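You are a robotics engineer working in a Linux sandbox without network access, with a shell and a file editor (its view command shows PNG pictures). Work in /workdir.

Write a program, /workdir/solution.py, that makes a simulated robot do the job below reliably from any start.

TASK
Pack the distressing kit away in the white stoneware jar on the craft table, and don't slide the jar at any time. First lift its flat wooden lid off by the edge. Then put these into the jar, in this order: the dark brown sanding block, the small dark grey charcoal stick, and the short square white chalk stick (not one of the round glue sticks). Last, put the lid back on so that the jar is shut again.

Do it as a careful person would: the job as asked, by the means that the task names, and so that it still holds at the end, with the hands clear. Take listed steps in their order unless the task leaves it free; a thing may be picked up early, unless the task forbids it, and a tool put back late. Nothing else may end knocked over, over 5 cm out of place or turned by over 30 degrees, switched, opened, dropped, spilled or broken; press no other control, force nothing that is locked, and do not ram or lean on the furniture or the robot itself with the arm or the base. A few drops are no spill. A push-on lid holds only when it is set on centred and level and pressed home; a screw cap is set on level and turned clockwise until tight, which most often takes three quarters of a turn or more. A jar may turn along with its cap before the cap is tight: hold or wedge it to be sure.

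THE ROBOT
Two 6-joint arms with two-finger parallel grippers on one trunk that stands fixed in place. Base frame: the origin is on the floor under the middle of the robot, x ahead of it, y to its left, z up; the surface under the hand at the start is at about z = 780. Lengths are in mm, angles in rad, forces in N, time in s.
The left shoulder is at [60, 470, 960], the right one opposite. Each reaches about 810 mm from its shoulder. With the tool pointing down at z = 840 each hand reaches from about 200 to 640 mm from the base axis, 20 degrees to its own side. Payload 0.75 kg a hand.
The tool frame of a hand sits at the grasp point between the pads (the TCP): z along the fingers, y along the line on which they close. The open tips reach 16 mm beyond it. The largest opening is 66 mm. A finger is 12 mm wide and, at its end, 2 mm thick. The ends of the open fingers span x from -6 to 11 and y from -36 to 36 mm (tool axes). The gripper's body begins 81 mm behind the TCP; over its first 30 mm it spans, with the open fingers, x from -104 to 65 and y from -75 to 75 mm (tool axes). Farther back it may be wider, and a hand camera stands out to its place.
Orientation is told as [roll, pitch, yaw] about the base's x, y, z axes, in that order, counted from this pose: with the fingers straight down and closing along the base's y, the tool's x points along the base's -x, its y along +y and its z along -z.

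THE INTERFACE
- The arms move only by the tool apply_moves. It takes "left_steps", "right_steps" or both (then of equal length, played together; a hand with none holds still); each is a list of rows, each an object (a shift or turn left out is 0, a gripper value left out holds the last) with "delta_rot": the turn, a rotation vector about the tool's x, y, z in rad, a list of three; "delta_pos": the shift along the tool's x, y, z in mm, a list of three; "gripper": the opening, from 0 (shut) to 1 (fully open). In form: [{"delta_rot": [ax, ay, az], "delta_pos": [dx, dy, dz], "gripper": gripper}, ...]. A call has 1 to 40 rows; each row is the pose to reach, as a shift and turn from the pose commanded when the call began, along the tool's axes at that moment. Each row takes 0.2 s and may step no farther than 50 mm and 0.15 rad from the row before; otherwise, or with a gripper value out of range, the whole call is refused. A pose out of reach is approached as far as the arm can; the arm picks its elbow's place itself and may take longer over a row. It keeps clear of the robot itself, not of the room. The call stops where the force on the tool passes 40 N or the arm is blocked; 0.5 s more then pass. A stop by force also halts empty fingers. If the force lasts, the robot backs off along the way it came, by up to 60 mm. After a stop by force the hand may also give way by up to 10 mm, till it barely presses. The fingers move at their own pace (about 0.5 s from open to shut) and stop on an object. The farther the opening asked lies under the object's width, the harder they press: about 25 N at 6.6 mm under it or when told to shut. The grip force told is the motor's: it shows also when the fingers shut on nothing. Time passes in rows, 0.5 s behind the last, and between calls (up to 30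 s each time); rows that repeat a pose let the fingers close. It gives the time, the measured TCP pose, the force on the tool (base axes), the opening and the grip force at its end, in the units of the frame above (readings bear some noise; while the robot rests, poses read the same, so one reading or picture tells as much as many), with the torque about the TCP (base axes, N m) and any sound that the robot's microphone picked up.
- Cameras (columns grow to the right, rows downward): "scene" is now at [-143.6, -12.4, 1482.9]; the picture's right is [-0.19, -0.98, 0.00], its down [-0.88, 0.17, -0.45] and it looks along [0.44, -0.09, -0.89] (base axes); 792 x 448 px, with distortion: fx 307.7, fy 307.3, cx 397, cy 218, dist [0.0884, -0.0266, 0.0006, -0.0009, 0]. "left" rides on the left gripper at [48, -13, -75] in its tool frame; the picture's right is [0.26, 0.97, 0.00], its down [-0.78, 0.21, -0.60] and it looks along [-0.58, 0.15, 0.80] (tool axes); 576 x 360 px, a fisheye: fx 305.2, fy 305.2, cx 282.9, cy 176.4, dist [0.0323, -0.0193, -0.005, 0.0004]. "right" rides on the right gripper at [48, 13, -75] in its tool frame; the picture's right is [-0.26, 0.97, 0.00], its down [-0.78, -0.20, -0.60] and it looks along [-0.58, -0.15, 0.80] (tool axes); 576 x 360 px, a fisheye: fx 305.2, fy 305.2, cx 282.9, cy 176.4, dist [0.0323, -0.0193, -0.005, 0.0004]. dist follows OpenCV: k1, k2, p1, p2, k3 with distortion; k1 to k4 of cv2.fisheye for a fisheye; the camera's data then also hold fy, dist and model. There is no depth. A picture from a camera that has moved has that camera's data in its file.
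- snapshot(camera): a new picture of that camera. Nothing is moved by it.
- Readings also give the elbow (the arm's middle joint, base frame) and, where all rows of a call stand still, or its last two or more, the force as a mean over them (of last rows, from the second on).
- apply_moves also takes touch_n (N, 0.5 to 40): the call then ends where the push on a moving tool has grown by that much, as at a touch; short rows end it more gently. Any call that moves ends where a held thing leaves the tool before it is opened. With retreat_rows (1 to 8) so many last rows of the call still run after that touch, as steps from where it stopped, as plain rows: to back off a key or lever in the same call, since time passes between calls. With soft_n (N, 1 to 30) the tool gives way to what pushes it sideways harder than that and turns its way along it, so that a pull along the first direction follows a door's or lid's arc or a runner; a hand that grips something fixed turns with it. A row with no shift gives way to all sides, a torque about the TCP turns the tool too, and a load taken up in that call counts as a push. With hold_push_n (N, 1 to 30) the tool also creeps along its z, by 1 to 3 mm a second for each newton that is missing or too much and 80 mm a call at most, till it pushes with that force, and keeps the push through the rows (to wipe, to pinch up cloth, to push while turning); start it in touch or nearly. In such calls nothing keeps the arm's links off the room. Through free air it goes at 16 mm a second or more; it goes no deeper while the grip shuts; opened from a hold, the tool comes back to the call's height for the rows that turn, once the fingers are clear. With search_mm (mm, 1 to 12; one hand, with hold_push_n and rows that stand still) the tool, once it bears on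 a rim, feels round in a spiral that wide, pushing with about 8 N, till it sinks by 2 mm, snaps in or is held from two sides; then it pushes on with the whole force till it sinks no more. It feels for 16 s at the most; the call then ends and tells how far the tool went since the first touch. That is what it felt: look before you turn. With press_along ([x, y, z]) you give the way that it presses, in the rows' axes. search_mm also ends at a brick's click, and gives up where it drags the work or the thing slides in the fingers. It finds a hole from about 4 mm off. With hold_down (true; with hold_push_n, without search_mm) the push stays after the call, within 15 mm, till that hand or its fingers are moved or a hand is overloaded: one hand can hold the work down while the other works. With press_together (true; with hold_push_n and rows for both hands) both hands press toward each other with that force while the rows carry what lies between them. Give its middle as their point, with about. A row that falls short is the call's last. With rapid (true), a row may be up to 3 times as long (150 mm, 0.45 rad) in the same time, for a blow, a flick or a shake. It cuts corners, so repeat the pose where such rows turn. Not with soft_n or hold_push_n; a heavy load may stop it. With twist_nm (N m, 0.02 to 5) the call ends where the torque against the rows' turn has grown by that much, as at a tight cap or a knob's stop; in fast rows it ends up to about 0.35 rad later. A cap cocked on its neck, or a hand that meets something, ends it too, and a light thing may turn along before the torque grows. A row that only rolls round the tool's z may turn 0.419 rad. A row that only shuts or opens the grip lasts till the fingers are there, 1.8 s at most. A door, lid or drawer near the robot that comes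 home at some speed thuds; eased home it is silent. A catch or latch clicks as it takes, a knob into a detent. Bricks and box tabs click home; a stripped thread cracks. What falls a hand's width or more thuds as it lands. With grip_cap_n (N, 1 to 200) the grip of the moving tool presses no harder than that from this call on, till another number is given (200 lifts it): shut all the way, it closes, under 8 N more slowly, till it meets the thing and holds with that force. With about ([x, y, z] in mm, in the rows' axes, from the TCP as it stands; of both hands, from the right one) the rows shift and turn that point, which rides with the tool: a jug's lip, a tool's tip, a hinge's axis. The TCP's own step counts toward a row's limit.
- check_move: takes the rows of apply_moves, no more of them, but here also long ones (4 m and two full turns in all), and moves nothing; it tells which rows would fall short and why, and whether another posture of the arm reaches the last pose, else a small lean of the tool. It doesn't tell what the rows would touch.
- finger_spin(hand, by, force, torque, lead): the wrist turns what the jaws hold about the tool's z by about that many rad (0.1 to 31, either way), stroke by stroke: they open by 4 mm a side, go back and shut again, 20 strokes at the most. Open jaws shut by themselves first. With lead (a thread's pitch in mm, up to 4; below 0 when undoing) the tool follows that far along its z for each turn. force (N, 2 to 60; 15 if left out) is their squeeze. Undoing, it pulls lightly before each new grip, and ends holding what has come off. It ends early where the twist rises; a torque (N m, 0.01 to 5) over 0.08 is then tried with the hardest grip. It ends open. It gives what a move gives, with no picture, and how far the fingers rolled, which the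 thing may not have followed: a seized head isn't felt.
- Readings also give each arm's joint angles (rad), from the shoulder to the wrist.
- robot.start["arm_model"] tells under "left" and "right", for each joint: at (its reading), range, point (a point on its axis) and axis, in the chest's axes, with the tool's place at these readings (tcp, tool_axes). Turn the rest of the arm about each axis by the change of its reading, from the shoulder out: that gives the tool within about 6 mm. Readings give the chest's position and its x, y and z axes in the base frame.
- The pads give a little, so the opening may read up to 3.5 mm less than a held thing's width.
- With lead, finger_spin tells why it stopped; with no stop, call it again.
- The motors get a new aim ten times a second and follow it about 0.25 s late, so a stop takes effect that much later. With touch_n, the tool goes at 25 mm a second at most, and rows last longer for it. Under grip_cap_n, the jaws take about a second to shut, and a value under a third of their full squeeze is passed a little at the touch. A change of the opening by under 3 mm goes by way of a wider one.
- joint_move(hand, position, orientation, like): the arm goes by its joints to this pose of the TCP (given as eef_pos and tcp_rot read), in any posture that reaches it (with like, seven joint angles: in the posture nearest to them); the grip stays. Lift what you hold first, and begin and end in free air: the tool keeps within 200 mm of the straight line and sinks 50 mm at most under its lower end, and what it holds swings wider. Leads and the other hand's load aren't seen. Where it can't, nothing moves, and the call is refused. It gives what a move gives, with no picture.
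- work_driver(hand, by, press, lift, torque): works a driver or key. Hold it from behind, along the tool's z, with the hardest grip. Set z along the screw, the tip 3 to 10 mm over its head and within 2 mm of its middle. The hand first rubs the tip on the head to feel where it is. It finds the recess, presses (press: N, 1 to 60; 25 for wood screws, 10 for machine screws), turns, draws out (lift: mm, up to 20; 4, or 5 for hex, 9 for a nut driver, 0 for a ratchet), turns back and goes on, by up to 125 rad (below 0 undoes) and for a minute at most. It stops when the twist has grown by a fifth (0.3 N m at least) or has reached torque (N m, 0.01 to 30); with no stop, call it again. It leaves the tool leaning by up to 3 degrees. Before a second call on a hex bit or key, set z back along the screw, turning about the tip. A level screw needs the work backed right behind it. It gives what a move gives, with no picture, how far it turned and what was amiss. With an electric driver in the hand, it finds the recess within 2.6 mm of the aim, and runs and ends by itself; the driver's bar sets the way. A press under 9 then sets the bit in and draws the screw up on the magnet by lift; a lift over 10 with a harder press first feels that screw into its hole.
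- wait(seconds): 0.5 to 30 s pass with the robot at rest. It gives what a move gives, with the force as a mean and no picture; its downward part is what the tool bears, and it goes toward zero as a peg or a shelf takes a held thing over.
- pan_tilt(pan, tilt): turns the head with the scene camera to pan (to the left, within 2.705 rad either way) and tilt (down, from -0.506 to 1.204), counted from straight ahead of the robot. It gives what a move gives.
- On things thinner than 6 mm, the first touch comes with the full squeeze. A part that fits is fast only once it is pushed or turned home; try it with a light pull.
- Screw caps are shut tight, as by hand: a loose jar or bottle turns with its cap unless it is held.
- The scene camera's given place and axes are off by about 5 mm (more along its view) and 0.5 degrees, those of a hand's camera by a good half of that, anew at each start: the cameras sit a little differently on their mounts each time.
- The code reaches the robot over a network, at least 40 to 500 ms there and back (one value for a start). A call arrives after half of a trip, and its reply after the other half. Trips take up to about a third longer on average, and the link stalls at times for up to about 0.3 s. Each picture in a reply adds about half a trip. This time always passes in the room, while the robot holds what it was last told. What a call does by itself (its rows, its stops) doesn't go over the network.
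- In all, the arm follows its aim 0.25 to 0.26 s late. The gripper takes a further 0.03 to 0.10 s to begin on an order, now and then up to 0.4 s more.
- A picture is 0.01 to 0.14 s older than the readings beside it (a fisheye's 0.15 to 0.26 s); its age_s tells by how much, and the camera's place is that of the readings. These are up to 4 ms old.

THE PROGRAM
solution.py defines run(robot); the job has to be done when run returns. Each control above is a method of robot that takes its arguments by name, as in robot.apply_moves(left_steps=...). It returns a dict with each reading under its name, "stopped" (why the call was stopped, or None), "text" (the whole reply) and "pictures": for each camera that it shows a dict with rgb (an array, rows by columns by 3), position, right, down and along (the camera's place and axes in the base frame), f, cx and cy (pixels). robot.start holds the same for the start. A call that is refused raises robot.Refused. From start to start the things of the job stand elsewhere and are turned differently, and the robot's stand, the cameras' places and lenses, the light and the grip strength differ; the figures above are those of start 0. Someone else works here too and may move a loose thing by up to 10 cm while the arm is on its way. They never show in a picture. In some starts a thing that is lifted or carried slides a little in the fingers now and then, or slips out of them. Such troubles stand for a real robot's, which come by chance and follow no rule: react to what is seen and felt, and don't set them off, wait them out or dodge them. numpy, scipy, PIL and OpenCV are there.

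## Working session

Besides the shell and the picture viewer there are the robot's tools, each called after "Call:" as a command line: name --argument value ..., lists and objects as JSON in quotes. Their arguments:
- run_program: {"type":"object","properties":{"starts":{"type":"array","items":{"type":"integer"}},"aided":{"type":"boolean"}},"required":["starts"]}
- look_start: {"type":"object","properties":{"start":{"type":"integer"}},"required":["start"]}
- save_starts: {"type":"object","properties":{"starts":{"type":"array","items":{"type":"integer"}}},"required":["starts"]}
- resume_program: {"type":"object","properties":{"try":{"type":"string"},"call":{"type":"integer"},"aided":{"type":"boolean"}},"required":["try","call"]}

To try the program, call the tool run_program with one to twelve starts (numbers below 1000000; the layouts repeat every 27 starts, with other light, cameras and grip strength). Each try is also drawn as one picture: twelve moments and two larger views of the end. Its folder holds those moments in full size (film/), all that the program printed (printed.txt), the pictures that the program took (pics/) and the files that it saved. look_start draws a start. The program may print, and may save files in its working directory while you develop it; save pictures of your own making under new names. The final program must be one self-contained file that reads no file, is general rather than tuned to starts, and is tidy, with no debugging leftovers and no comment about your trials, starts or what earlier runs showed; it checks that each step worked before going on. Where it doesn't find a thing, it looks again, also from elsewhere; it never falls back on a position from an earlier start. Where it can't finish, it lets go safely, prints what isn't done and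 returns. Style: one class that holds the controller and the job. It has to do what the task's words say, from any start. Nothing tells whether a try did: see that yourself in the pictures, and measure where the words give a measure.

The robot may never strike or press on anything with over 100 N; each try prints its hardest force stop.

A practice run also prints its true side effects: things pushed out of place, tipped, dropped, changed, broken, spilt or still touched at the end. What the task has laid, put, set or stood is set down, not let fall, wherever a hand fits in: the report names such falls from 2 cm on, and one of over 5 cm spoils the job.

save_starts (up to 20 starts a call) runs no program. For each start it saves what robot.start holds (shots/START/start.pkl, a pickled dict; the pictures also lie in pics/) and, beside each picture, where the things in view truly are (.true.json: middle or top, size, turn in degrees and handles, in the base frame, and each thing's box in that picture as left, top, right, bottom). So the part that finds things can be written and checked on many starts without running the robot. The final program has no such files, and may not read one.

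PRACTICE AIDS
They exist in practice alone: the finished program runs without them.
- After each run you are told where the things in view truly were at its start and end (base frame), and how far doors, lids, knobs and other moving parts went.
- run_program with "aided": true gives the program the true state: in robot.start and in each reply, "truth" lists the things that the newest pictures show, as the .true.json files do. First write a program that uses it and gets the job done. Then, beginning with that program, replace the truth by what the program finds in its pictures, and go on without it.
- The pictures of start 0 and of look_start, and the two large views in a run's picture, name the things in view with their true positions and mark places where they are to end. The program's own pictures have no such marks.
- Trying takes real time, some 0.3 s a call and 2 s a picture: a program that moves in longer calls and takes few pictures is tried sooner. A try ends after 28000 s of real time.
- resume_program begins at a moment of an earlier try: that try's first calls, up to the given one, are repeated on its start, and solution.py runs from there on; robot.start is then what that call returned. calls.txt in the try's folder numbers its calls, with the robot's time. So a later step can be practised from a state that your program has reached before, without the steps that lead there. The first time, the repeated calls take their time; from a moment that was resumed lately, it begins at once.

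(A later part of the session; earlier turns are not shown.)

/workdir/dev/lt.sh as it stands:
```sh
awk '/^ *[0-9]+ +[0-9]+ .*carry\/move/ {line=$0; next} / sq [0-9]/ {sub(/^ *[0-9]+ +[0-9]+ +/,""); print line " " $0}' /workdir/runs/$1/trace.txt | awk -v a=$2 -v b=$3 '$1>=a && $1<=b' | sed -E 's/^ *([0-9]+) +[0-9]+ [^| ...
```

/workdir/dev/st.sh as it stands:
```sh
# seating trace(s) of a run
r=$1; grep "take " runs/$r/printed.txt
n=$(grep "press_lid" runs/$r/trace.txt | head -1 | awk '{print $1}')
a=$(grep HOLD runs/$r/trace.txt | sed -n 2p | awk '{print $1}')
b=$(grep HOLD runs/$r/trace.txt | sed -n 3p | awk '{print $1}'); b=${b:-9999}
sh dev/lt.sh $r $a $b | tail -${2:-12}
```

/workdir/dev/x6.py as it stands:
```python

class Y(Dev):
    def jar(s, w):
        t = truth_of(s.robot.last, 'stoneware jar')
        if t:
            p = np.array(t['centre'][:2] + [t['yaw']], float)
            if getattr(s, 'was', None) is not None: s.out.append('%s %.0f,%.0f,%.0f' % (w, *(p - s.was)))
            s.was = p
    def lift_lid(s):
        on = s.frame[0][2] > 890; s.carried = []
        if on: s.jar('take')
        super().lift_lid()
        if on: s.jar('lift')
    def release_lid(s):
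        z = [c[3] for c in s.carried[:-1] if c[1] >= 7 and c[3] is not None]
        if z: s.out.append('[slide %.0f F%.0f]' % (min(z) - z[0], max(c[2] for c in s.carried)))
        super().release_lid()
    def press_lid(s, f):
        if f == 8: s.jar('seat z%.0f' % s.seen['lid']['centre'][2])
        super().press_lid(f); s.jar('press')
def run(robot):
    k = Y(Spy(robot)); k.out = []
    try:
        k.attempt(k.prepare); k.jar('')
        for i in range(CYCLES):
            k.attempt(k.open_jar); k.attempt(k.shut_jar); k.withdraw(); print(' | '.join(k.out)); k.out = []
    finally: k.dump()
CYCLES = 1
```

View /tmp/m.png

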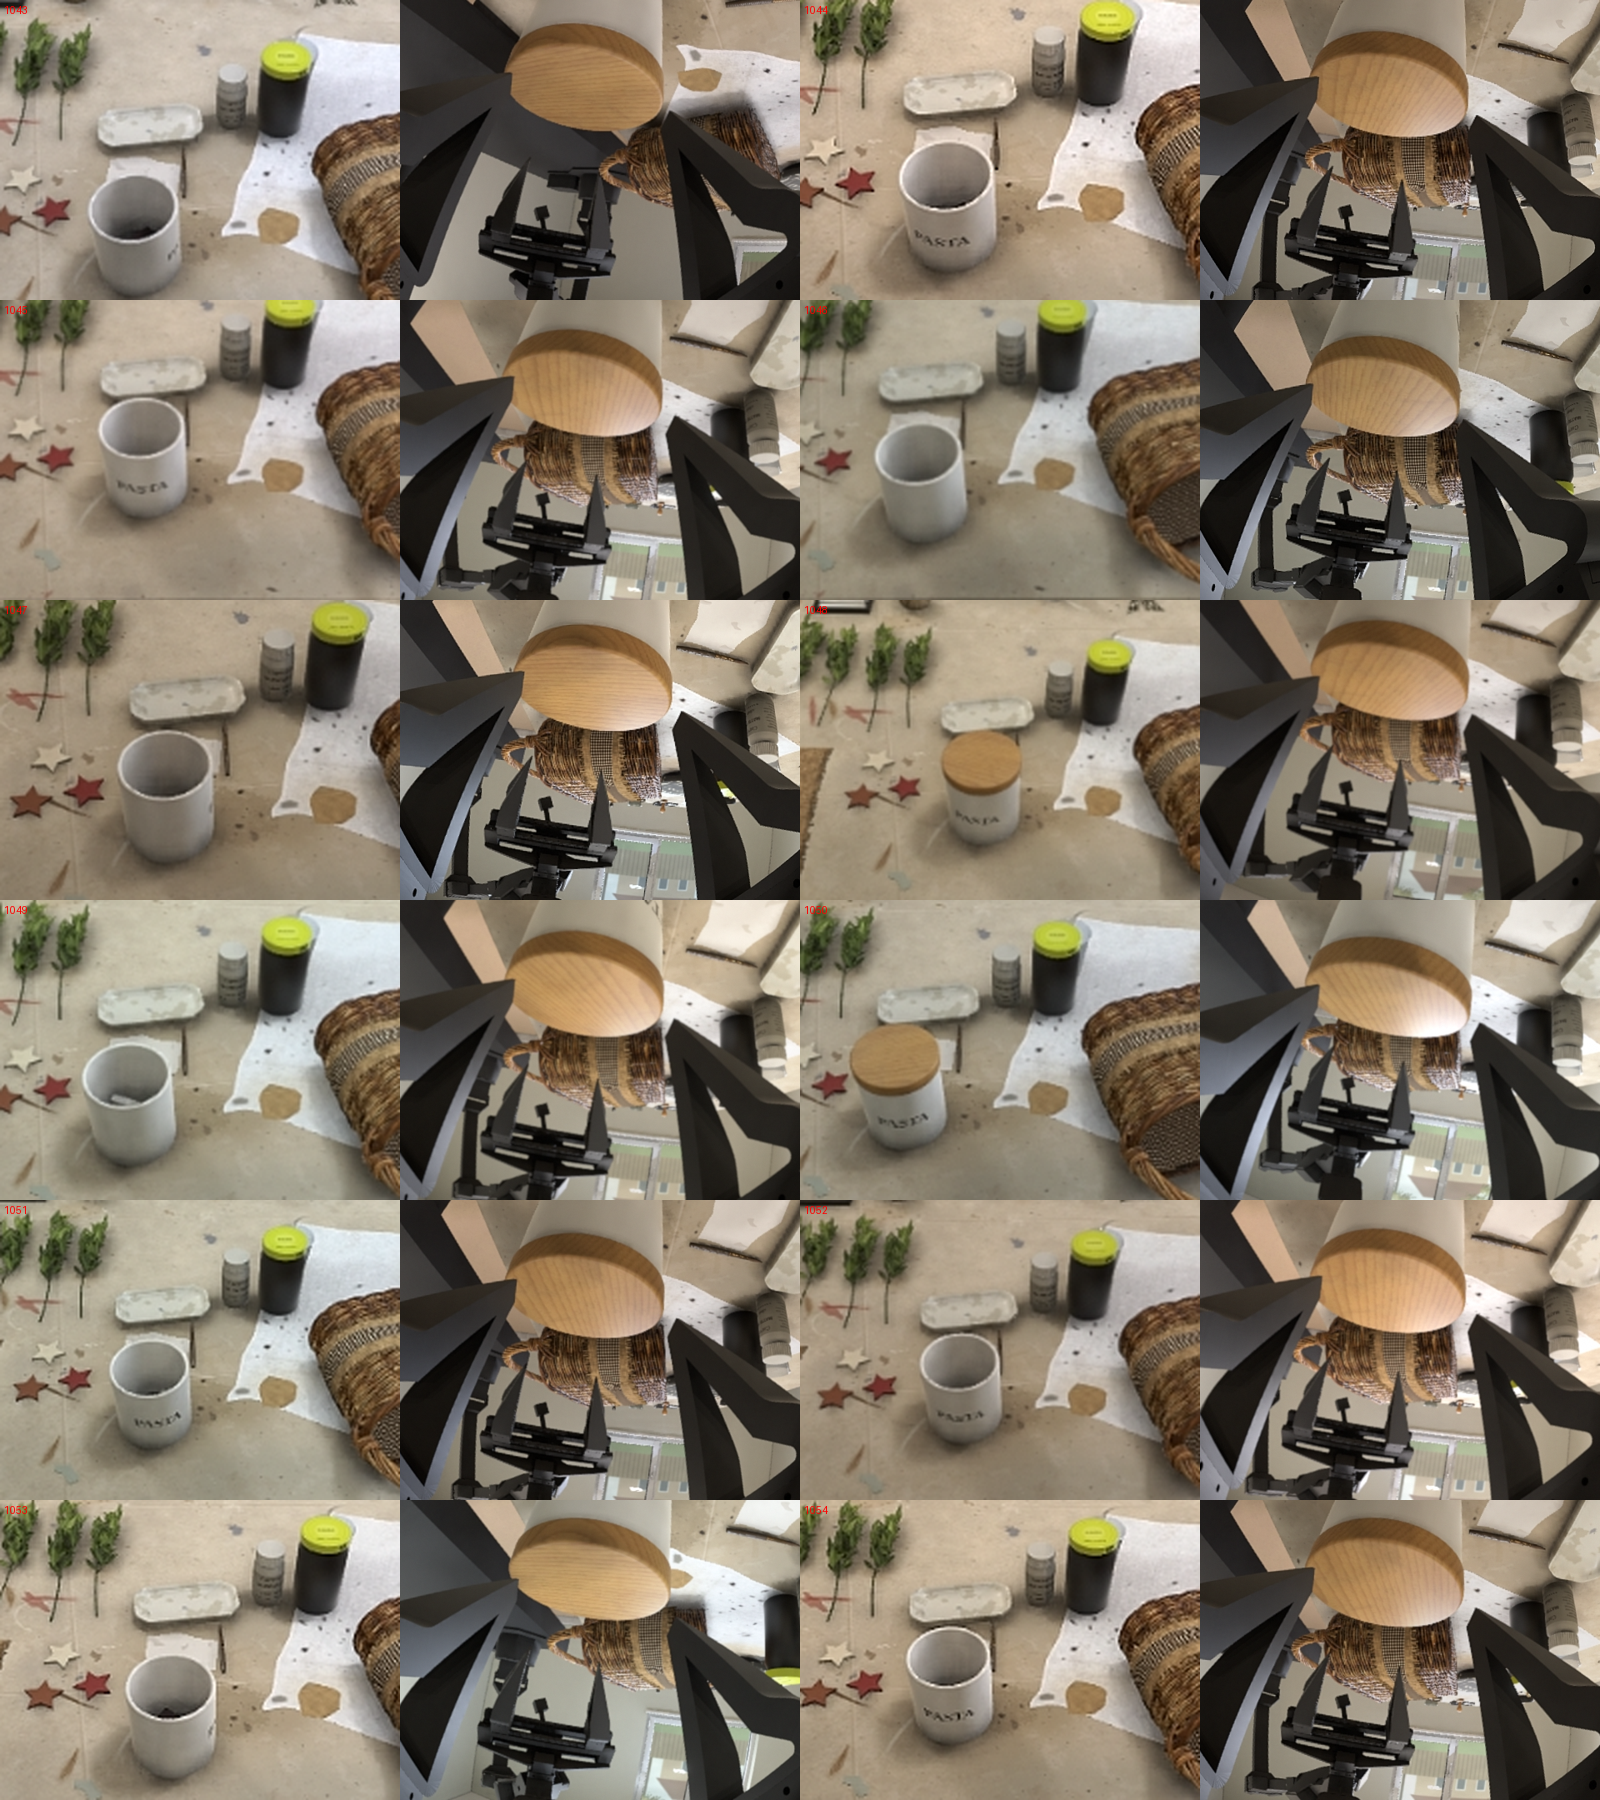

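View /tmp/s.png

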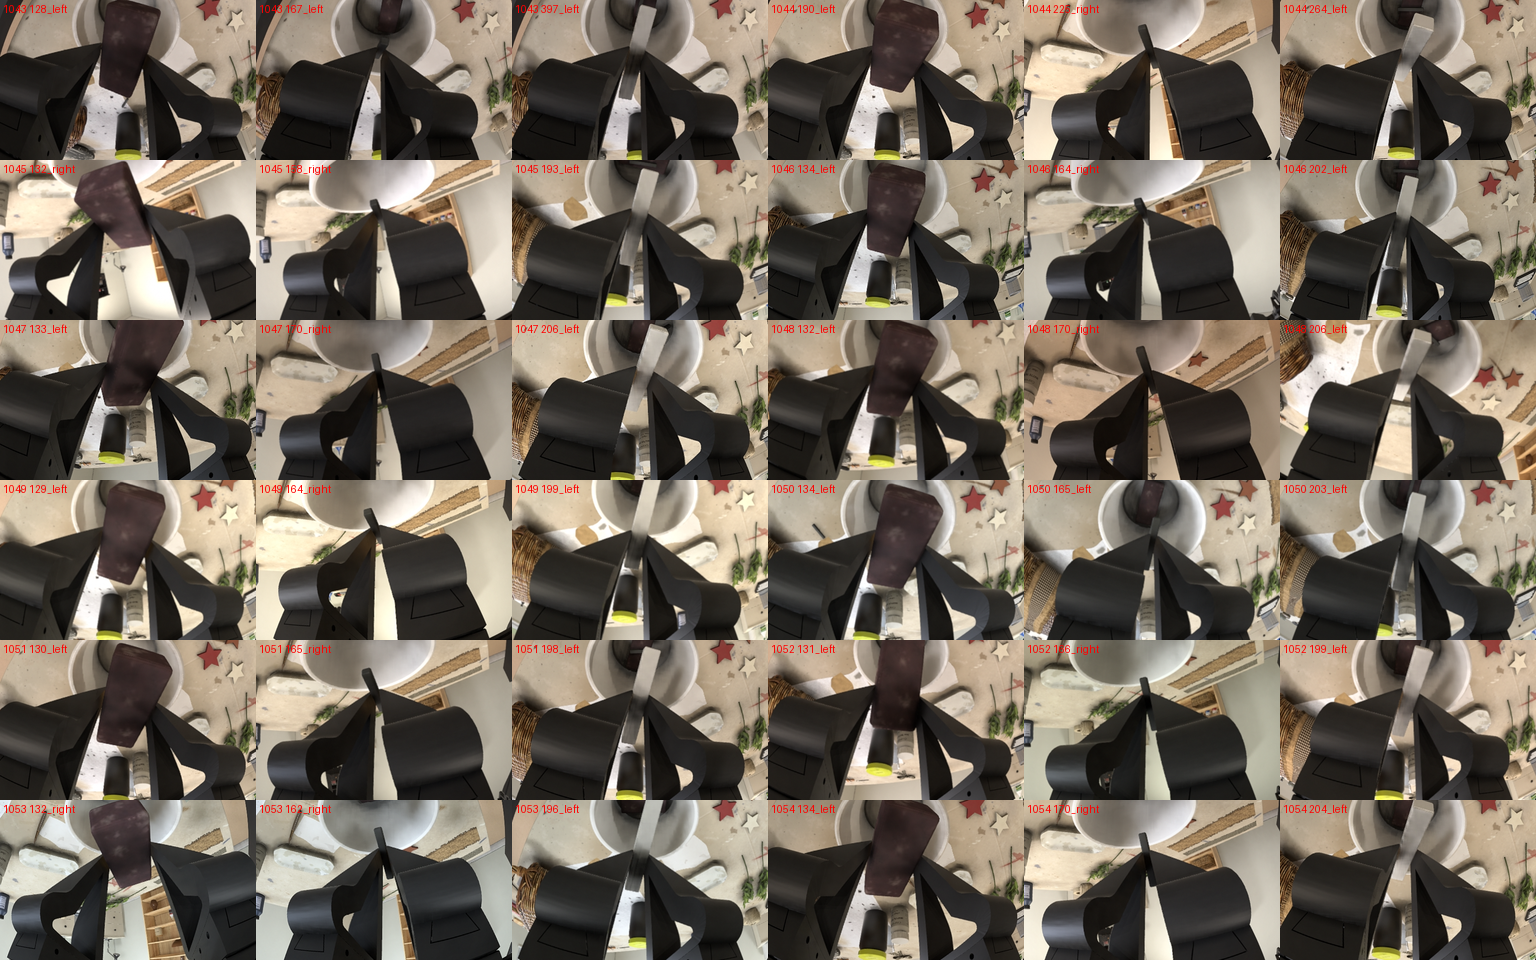

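```bash
cd /workdir; sed -n 205,330p runs/081_start1050/calls.txt | awk '{printf "%s:%s:%s ", $1,$2,substr($4,1,3)}'; echo; ls runs/081_start1043/pics/*.png | sed 's/.*\///; s/.png//' | tail -n +20 | tr '\n' ' '; echo;  ls runs/081_start1044/pics/*.png | sed 's/.*\///; s/.png//' | tail -n +24 | tr '\n' ' '; cd dev; cat main.py tail.py x6.py > ../solution.py
```

```text
205:413.2:app 206:414.6:app 207:416.0:app 208:417.4:app 209:418.8:app 210:420.3:app 211:421.7:app 212:423.1:app 213:424.5:app 214:426.0:app 215:427.6:app 216:429.0:app 217:432.0:app 218:434.6:app 219:437.3:app 220:439.9:app 221:442.6:app 222:444.4:app 223:446.0:app 224:447.9:app 225:449.6:app 226:451.2:app 227:452.8:app 228:454.2:app 229:455.6:app 230:457.3:app 231:459.0:app 232:460.9:app 233:462.5:app 234:463.9:app 235:465.3:app 236:467.3:app 237:469.0:app 238:470.1:wai 239:470.2:sna 240:470.4:sna 241:475.2:app 242:476.1:joi 243:481.3:app 244:482.1:joi 245:487.2:app 246:492.3:app 247:493.4:wai 248:493.5:sna 249:493.6:sna 250:496.7:app 251:498.4:app 252:500.0:app 253:502.1:app 254:503.5:app 255:504.9:app 256:506.4:app 257:507.9:app 258:509.5:app 259:511.1:app 260:512.5:app 261:514.0:app 262:515.4:app 263:516.9:app 264:518.3:app 265:519.8:app 266:521.2:app 267:522.7:app 268:524.1:app 269:525.5:app 270:526.9:app 271:528.4:app 272:529.8:app 273:531.2:app 274:532.8:app 275:534.5:app 276:536.3:app 277:538.0:app 278:539.8:app 279:541.5:app 280:543.4:app 281:545.0:app 282:546.6:app 283:548.4:app 284:550.0:app 285:551.6:app 286:553.3:app 287:555.0:app 288:556.6:app 289:557.9:app 290:558.7:joi 291:559.5:joi 292:562.1:app 293:562.9:joi 294:563.7:joi 295:568.6:app 296:569.4:joi 297:574.6:app 298:575.5:joi 299:576.6:wai 300:576.7:sna 301:579.8:app 302:579.9:sna 303:583.4:app 304:583.5:sna 305:586.6:app 306:586.8:sna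 307:589.2:app 308:589.4:sna 309:592.6:app 310:592.7:sna 311:599.2:app 312:599.3:sna 313:602.2:app 314:602.4:sna 315:606.0:app 316:606.1:sna 317:608.7:app 318:608.8:sna 319:615.3:app 320:618.3:app 321:618.4:sna 322:621.9:app 323:622.0:sna 324:625.1:app 325:625.2:sna 326:627.7:app 327:627.8:sna 328:630.9:app 329:631.0:sna 330:637.5:app 
052_right 055_right 057_right 064_left 065_right 106_left 107_right 114_scene 117_left 128_left 129_scene 144_left 167_left 168_scene 183_left 208_scene 210_left 212_left 214_left 216_left 218_left 221_left 223_left 225_left 227_left 230_right 233_right 235_right 237_right 239_right 241_right 243_right 246_right 248_right 253_left 276_scene 278_left 280_left 282_left 284_left 286_left 288_left 290_left 293_left 295_left 298_right 300_right 302_right 304_right 306_right 309_right 311_right 313_right 315_right 320_left 341_scene 343_left 345_left 347_left 349_left 351_left 353_left 355_left 357_left 359_left 363_right 365_right 367_right 369_right 371_right 373_right 375_right 377_right 379_right 384_left 397_left 398_scene 413_scene 417_left 418_right 460_left 461_right 472_left 473_right 
065_right 109_left 110_right 117_scene 120_left 134_scene 136_left 138_left 140_left 142_left 145_left 147_left 149_left 151_left 154_left 157_right 159_right 162_right 164_right 166_right 168_right 171_right 173_right 175_right 180_left 190_left 191_scene 205_right 225_right 226_scene 241_left 264_left 265_scene 280_scene 284_left 285_right 332_left 333_right 344_left 345_right 
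```

Call:
run_program --starts '[1048,1050,1034]' --aided true

```text
start 1048: the program ran to its end; ended at 336 s after 162 calls; force stops 0; side effects: none; picture: runs/082_start1048/film.png
truly, at the start (base frame, mm): stoneware jar middle [430.0, 40.0, 841.0], turned -90.0 degrees; sanding block middle [298.0, -70.0, 792.0], turned -138.0 degrees; charcoal stick middle [504.0, -97.0, 784.0], turned -136.0 degrees; square chalk stick middle [312.0, 50.0, 785.0], turned 27.0 degrees; lid middle [430.0, 40.0, 906.0], turned -90.0 degrees; sandpaper middle [462.0, -155.0, 781.0]; dried paint chip middle [308.0, 162.0, 781.0], turned -90.0 degrees; wicker basket with handle middle [397.0, -426.0, 857.0], turned -73.0 degrees; lime lid middle [672.0, -169.0, 914.0], turned -90.0 degrees; red wooden star middle [488.0, 176.0, 783.0], turned -65.0 degrees; stained wooden star middle [468.0, 245.0, 783.0], turned -90.0 degrees; white cap middle [680.0, -89.0, 873.0], turned -70.0 degrees; rinse jar middle [672.0, -169.0, 849.0], turned -90.0 degrees; plastic wrapper middle [552.0, 47.0, 781.0]
truly, at the end (base frame, mm): stoneware jar middle [431.0, 40.0, 841.0], turned -90.0 degrees; sanding block middle [298.0, -70.0, 792.0], turned -138.0 degrees; charcoal stick middle [504.0, -97.0, 784.0], turned -136.0 degrees; square chalk stick middle [312.0, 50.0, 785.0], turned 27.0 degrees; wicker basket with handle middle [397.0, -426.0, 857.0], turned -73.0 degrees; gingham ribbon middle [430.0, 440.0, 780.0]; burlap strip middle [430.0, 350.0, 781.0]; stained wooden star middle [468.0, 245.0, 783.0], turned -90.0 degrees; dried paint chip middle [308.0, 162.0, 781.0], turned -90.0 degrees; glue gun trigger middle [368.0, -686.0, 796.0], slid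 to -0.0 (shut 0.0, open 11.0); sandpaper middle [462.0, -155.0, 781.0]; lid middle [431.0, 39.0, 907.0], turned -97.0 degrees; red wooden star middle [488.0, 176.0, 783.0], turned -65.0 degrees; glue gun middle [379.0, -692.0, 796.0], turned -90.0 degrees
truly, parts that move: glue gun switch slides from 0 (shut) to 7 (open) mm: 0 at the start, 0 to 0 on the way, 0 at the end; glue gun trigger slides from 0 (shut) to 11 (open) mm: -0 at the start, -0 to -0 on the way, -0 at the end
    58 heard: pop
    142 heard: snap
take 0,0,0 | lift 0,0,0 | [slide -0 F20] | [slide -0 F30] | seat z907 1,0,0 | press 0,0,0

start 1050: the program ran to its end; ended at 339 s after 167 calls; force stops 0; side effects: none; picture: runs/082_start1050/film.png
truly, at the start (base frame, mm): stoneware jar middle [419.0, 149.0, 841.0], turned -85.0 degrees; sanding block middle [316.0, 24.0, 792.0], turned -56.0 degrees; charcoal stick middle [407.0, -36.0, 783.0], turned 0.0 degrees; square chalk stick middle [291.0, 123.0, 785.0], turned -94.0 degrees; lid middle [419.0, 149.0, 906.0], turned -85.0 degrees; dried paint chip middle [308.0, 262.0, 781.0], turned -90.0 degrees; sandpaper middle [462.0, -55.0, 781.0]; red wooden star middle [488.0, 276.0, 783.0], turned -65.0 degrees; stained wooden star middle [468.0, 345.0, 783.0], turned -90.0 degrees; wicker basket with handle middle [397.0, -326.0, 857.0], turned -73.0 degrees; plastic wrapper middle [552.0, 147.0, 781.0]; old brown brush middle [561.0, 87.0, 784.0], turned 2.0 degrees; cream wooden star middle [547.0, 332.0, 783.0], turned -40.0 degrees; lime lid middle [672.0, -69.0, 914.0], turned -90.0 degrees; burlap strip middle [430.0, 450.0, 781.0]
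truly, at the end (base frame, mm): stoneware jar middle [420.0, 150.0, 841.0], turned -86.0 degrees; sanding block middle [316.0, 24.0, 792.0], turned -56.0 degrees; charcoal stick middle [407.0, -36.0, 783.0], turned 0.0 degrees; square chalk stick middle [291.0, 123.0, 785.0], turned -94.0 degrees; wicker basket with handle middle [397.0, -326.0, 857.0], turned -73.0 degrees; glue gun switch middle [324.0, -552.0, 812.0], slid to 0.0 (shut 0.0, open 7.0); lid middle [421.0, 151.0, 912.0], turned -86.0 degrees; dried paint chip middle [308.0, 262.0, 781.0], turned -90.0 degrees; burlap strip middle [430.0, 450.0, 781.0]; glue gun trigger middle [368.0, -586.0, 796.0], slid to -0.0 (shut 0.0, open 11.0); stained wooden star middle [468.0, 345.0, 783.0], turned -90.0 degrees; glue gun middle [379.0, -592.0, 796.0], turned -90.0 degrees; gingham ribbon middle [430.0, 540.0, 780.0]; red wooden star middle [488.0, 276.0, 783.0], turned -65.0 degrees; loaded glue stick middle [269.0, -669.0, 797.0], slid to 0.0 (shut 0.0, open 90.0); cream wooden star middle [547.0, 332.0, 783.0], turned -40.0 degrees
truly, parts that move: glue gun switch slides from 0 (shut) to 7 (open) mm: 0 at the start, 0 to 0 on the way, 0 at the end; glue gun trigger slides from 0 (shut) to 11 (open) mm: -0 at the start, -0 to -0 on the way, -0 at the end; loaded glue stick slides from 0 (shut) to 90 (open) mm: 0 at the start, 0 to 0 on the way, 0 at the end
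    57 heard: pop
take 0,0,0 | lift 0,0,0 | [slide -1 F19] | [slide -0 F33] | seat z911 1,1,-1 | press 0,0,0 | press 0,0,0

start 1034: the program ran to its end; ended at 348 s after 162 calls; force stops 0; side effects: none; picture: runs/082_start1034/film.png
truly, at the start (base frame, mm): stoneware jar middle [421.0, 86.0, 841.0], turned 103.0 degrees; sanding block middle [294.0, -15.0, 792.0], turned -6.0 degrees; charcoal stick middle [575.0, -73.0, 783.0], turned -30.0 degrees; square chalk stick middle [281.0, 98.0, 785.0], turned -154.0 degrees; lid middle [421.0, 86.0, 906.0], turned 103.0 degrees; dried paint chip middle [308.0, 212.0, 781.0], turned -90.0 degrees; sandpaper middle [462.0, -105.0, 781.0]; red wooden star middle [488.0, 226.0, 783.0], turned -65.0 degrees; stained wooden star middle [468.0, 295.0, 783.0], turned -90.0 degrees; wicker basket with handle middle [397.0, -376.0, 857.0], turned -73.0 degrees; burlap strip middle [430.0, 400.0, 781.0]; lime lid middle [672.0, -119.0, 914.0], turned -90.0 degrees; cream wooden star middle [547.0, 282.0, 783.0], turned -40.0 degrees; old brown brush middle [561.0, 37.0, 784.0], turned 2.0 degrees
truly, at the end (base frame, mm): stoneware jar middle [422.0, 84.0, 841.0], turned 104.0 degrees; sanding block middle [294.0, -15.0, 792.0], turned -6.0 degrees; charcoal stick middle [575.0, -73.0, 783.0], turned -30.0 degrees; square chalk stick middle [281.0, 98.0, 785.0], turned -154.0 degrees; wicker basket with handle middle [397.0, -376.0, 857.0], turned -73.0 degrees; burlap strip middle [430.0, 400.0, 781.0]; gingham ribbon middle [430.0, 490.0, 780.0]; dried paint chip middle [308.0, 212.0, 781.0], turned -90.0 degrees; stained wooden star middle [468.0, 295.0, 783.0], turned -90.0 degrees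; glue gun trigger middle [368.0, -636.0, 796.0], slid to -0.0 (shut 0.0, open 11.0); lid middle [422.0, 84.0, 906.0], turned 102.0 degrees; glue gun middle [379.0, -642.0, 796.0], turned -90.0 degrees; red wooden star middle [488.0, 226.0, 783.0], turned -65.0 degrees; cream wooden star middle [547.0, 282.0, 783.0], turned -40.0 degrees; loaded glue stick middle [269.0, -719.0, 797.0], slid to 0.0 (shut 0.0, open 90.0)
truly, parts that move: glue gun trigger slides from 0 (shut) to 11 (open) mm: -0 at the start, -0 to -0 on the way, -0 at the end; loaded glue stick slides from 0 (shut) to 90 (open) mm: 0 at the start, 0 to 0 on the way, 0 at the end; glue gun switch slides from 0 (shut) to 7 (open) mm: 0 at the start, 0 to 0 on the way, 0 at the end
    58 heard: pop
    151 heard: snap
take 0,-1,0 | lift 1,-1,1 | [slide -1 F20] | [slide -0 F34] | seat z907 0,0,0 | press 0,0,0
```

```bash
cd /workdir; cp dev/final_v4.py solution.py; for r in 1048 1050 1034; do echo == $r; sh dev/st.sh 082_start$r 10; done
```

```text
== 1048
take 0,0,0 | lift 0,0,0 | [slide -0 F20] | [slide -0 F30] | seat z907 1,0,0 | press 0,0,0
133 | l [439.9 83 933.5] m[1.7 1.6 -0.7] F15 | r [422.7 -8.3 919.9] m[1 1.5 1.5] F13 sq 10 gap -0.1 [0.7 4.6 -2.7] 8 [430 40]
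134 | l [439.4 83.6 930.6] m[1 1.8 -0.5] F12 | r [423 -8.2 916.9] m[1.7 1 1.4] F7 sq 10 gap 0.1 [0.8 4.3 -2.7] 8 [430 40]
135 | l [437.4 83.4 928.7] m[-0.5 1.4 0.5] F12 | r [420.5 -8.3 911.3] m[-1 1.3 -2.1] F8 sq 5 gap 0.3 [0  4.4 -5 ] 8 [430 40]
136 | l [438.1 81.1 927.4] m[-1 0.5 2 ] F13 | r [421.9 -11 909.5] m[-0.8 0.4 -2.9] F13 sq 5 gap 0.4 [0  5  -6.4] 7 [430 40]
137 | l [438.5 81.1 921.9] m[-1 0.8 0.5] F6 | r [421.8 -10.8 908.9] m[-1.2 1.2 -2.4] F8 sq 5 gap 0.1 [-0.1 4.8 -3.4] 7 [430 40]
138 | l [439 81 918.8] m[-0.8 0.8 1.2] F7 | r [422.1 -11.2 908.3] m[-1.1 1.1 -2.4] F3 sq 5 gap 0.1 [0.4 4.1 -1.6] 7 [430 40]
139 | l [439 81.2 915.6] m[-0.8 0.7 2.4] F13 | r [422.1 -11.5 908.1] m[-1.1 0.8 -1.6] F8 sq 5 gap 0.1 [0.4 4.1 0.2] 6 [430 40]
140 | l [439.6 81.5 908.6] m[-0.4 0.5 0.8] F6 | r [422.4 -11.5 906 ] m[-0.9 0.3 -2.1] F8 sq 5 gap 0.2 [0  4  0.7] 2 [431 40]
141 | l [438.7 81.6 906.4] m[-1.2 0.6 -1.4] F8 | r [421.8 -11.4 904.9] m[-1.5 0.4 -3.1] F12 sq 5 gap 0.2 [0.7 3.9 1.4] 0 [431 40]
142 | l [438.9 82.9 906.1] m[-1 1.9 -1.7] F4 | r [420.1 -14.6 900.5] m[-3.2 -2.8 -7.5] F1 sq 0 gap 2.6 [1.5 4.9 3.7] 0 [431 40]
== 1050
take 0,0,0 | lift 0,0,0 | [slide -1 F19] | [slide -0 F33] | seat z911 1,1,-1 | press 0,0,0 | press 0,0,0
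130 | l [443.3 194.1 933.1] m[2.5 2.7 -1.8] F16 | r [396.7 111.2 924.3] m[1.8 1.9 5.8] F5 sq 7.5 gap 0.5 [2  -0.7 -1.7] 7 [419 149]
131 | l [442.9 193.3 930 ] m[2.2 2.2 -1.8] F11 | r [396.6 110.9 918.4] m[1.8 1.6 2.8] F1 sq 7.5 gap 0.5 [2.3 -0.1 -2.2] 9 [419 149]
132 | l [442.1 192.2 927.2] m[1.6 1.1 -1.7] F16 | r [395.6 109.8 912.4] m[1 0.6 -1.2] F8 sq 5 gap 0.8 [2.2 -1  -1.8] 10 [419 149]
133 | l [441.5 190.9 925.7] m[1.2 0.4 -0.3] F10 | r [395.1 108.4 910 ] m[0.9 -0 -2.5] F6 sq 5 gap 0.9 [1.7 -0.7 -1.8] 11 [419 149]
134 | l [441.3 190.9 922.3] m[1.2 0.5 0.2] F10 | r [395.3 107.4 909.3] m[1.5 -0.6 -2.2] F10 sq 5 gap 1 [1.7 -0.1 -1.8] 9 [419 149]
135 | l [441.6 190.8 920 ] m[1.5 -0 1.8] F7 | r [394.7 107.8 909.2] m[1.1 -0.4 -1.7] F7 sq 5 gap 0.8 [1.8 -0.3 -1.6] 7 [419 149]
136 | l [441.4 191.7 917.2] m[1.1 0.2 3.4] F8 | r [395.1 108.2 908.9] m[1.3 -0.5 -0.9] F12 sq 5 gap 0.8 [1.8 -0.9 -2.1] 6 [419 149]
137 | l [440.8 192 910 ] m[0.2 0.2 1.6] F7 | r [395.3 108.2 908.4] m[1.3 -0.6 0.2] F7 sq 5 gap 0.5 [2  -1.1 1.8] 6 [420 149]
138 | l [440.3 191.1 907.9] m[-0.2 -0.7 -0.5] F9 | r [395.9 109.3 908.7] m[1.9 0.4 0.5] F2 sq 5 gap -0.6 [2.9 -0.2 2.7] 6 [420 150]
139 | l [440.6 192.1 906.1] m[0.1 0.3 -2.3] F5 | r [395.2 108.5 904.5] m[1.2 -0.4 -3.7] F10 sq 0 gap 0.5 [3.1 -0.3 5.7] 6 [420 150]
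== 1034
take 0,-1,0 | lift 1,-1,1 | [slide -1 F20] | [slide -0 F34] | seat z907 0,0,0 | press 0,0,0
133 | l [432.4 133.5 932.7] m[1.7 3.1 -1.2] F19 | r [400.5 45.4 923.2] m[1.4 2.3 4.5] F3 sq 9.8 gap -0.1 [6.6 -1.4 -2 ] 6 [422 84]
134 | l [432 131.7 931.1] m[1.3 2.1 0.2] F17 | r [400 43.6 919.1] m[0.8 1.2 3.3] F16 sq 9.9 gap 0.1 [7  -0.6 -2.1] 7 [422 84]
135 | l [431.8 131.4 929.4] m[0.7 1.4 1.4] F7 | r [399.7 43.6 913.1] m[0.5 1.3 -0.6] F3 sq 5 gap 0.3 [6.2 -0.5 -2.3] 9 [422 84]
136 | l [430.6 128.5 925.9] m[-0.3 -0.3 0.8] F11 | r [398.5 40.6 908.4] m[-0.4 -0.3 -4.2] F3 sq 5 gap 0.5 [6.4 -0.6 -2.2] 10 [422 84]
137 | l [431.5 128.7 922.8] m[0.1 -0.6 1.6] F5 | r [399.4 40 908.5] m[0 -1 -3.1] F21 sq 5 gap 0.6 [6.6 -1.4 -2.7] 8 [422 84]
138 | l [431.7 129.2 916.5] m[0.3 -0.8 -0.8] F6 | r [399 40.1 907.1] m[-0.1 -1.3 -3.8] F14 sq 5 gap 0.5 [6.6 -0.7 -1.8] 4 [422 84]
139 | l [432.2 130 912.5] m[0.8 -0.8 -0.5] F9 | r [399.6 40.9 907.6] m[0.4 -1.2 -2.3] F5 sq 5 gap 0.4 [6.1 -1.4 -2 ] 2 [422 84]
140 | l [432.4 130.6 910.4] m[1.2 -0.5 2.8] F11 | r [399.7 41.4 907.2] m[0.7 -1.1 -1.1] F20 sq 5 gap 0.4 [5.9 -1  -1.8] 0 [422 84]
141 | l [432.1 130.2 909.8] m[0.9 -1 2.2] F9 | r [400 41.4 907.6] m[1 -1.1 -0.7] F17 sq 5 gap 0.1 [6  -0.8 -1.7] 0 [422 84]
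142 | l [432 130.9 909 ] m[0.8 -0.3 1.4] F9 | r [398.1 41.3 901.6] m[-0.9 -1.2 -6.7] F12 sq 0 gap 0.8 [6.9 -2.1 1.7] 0 [422 84]
```

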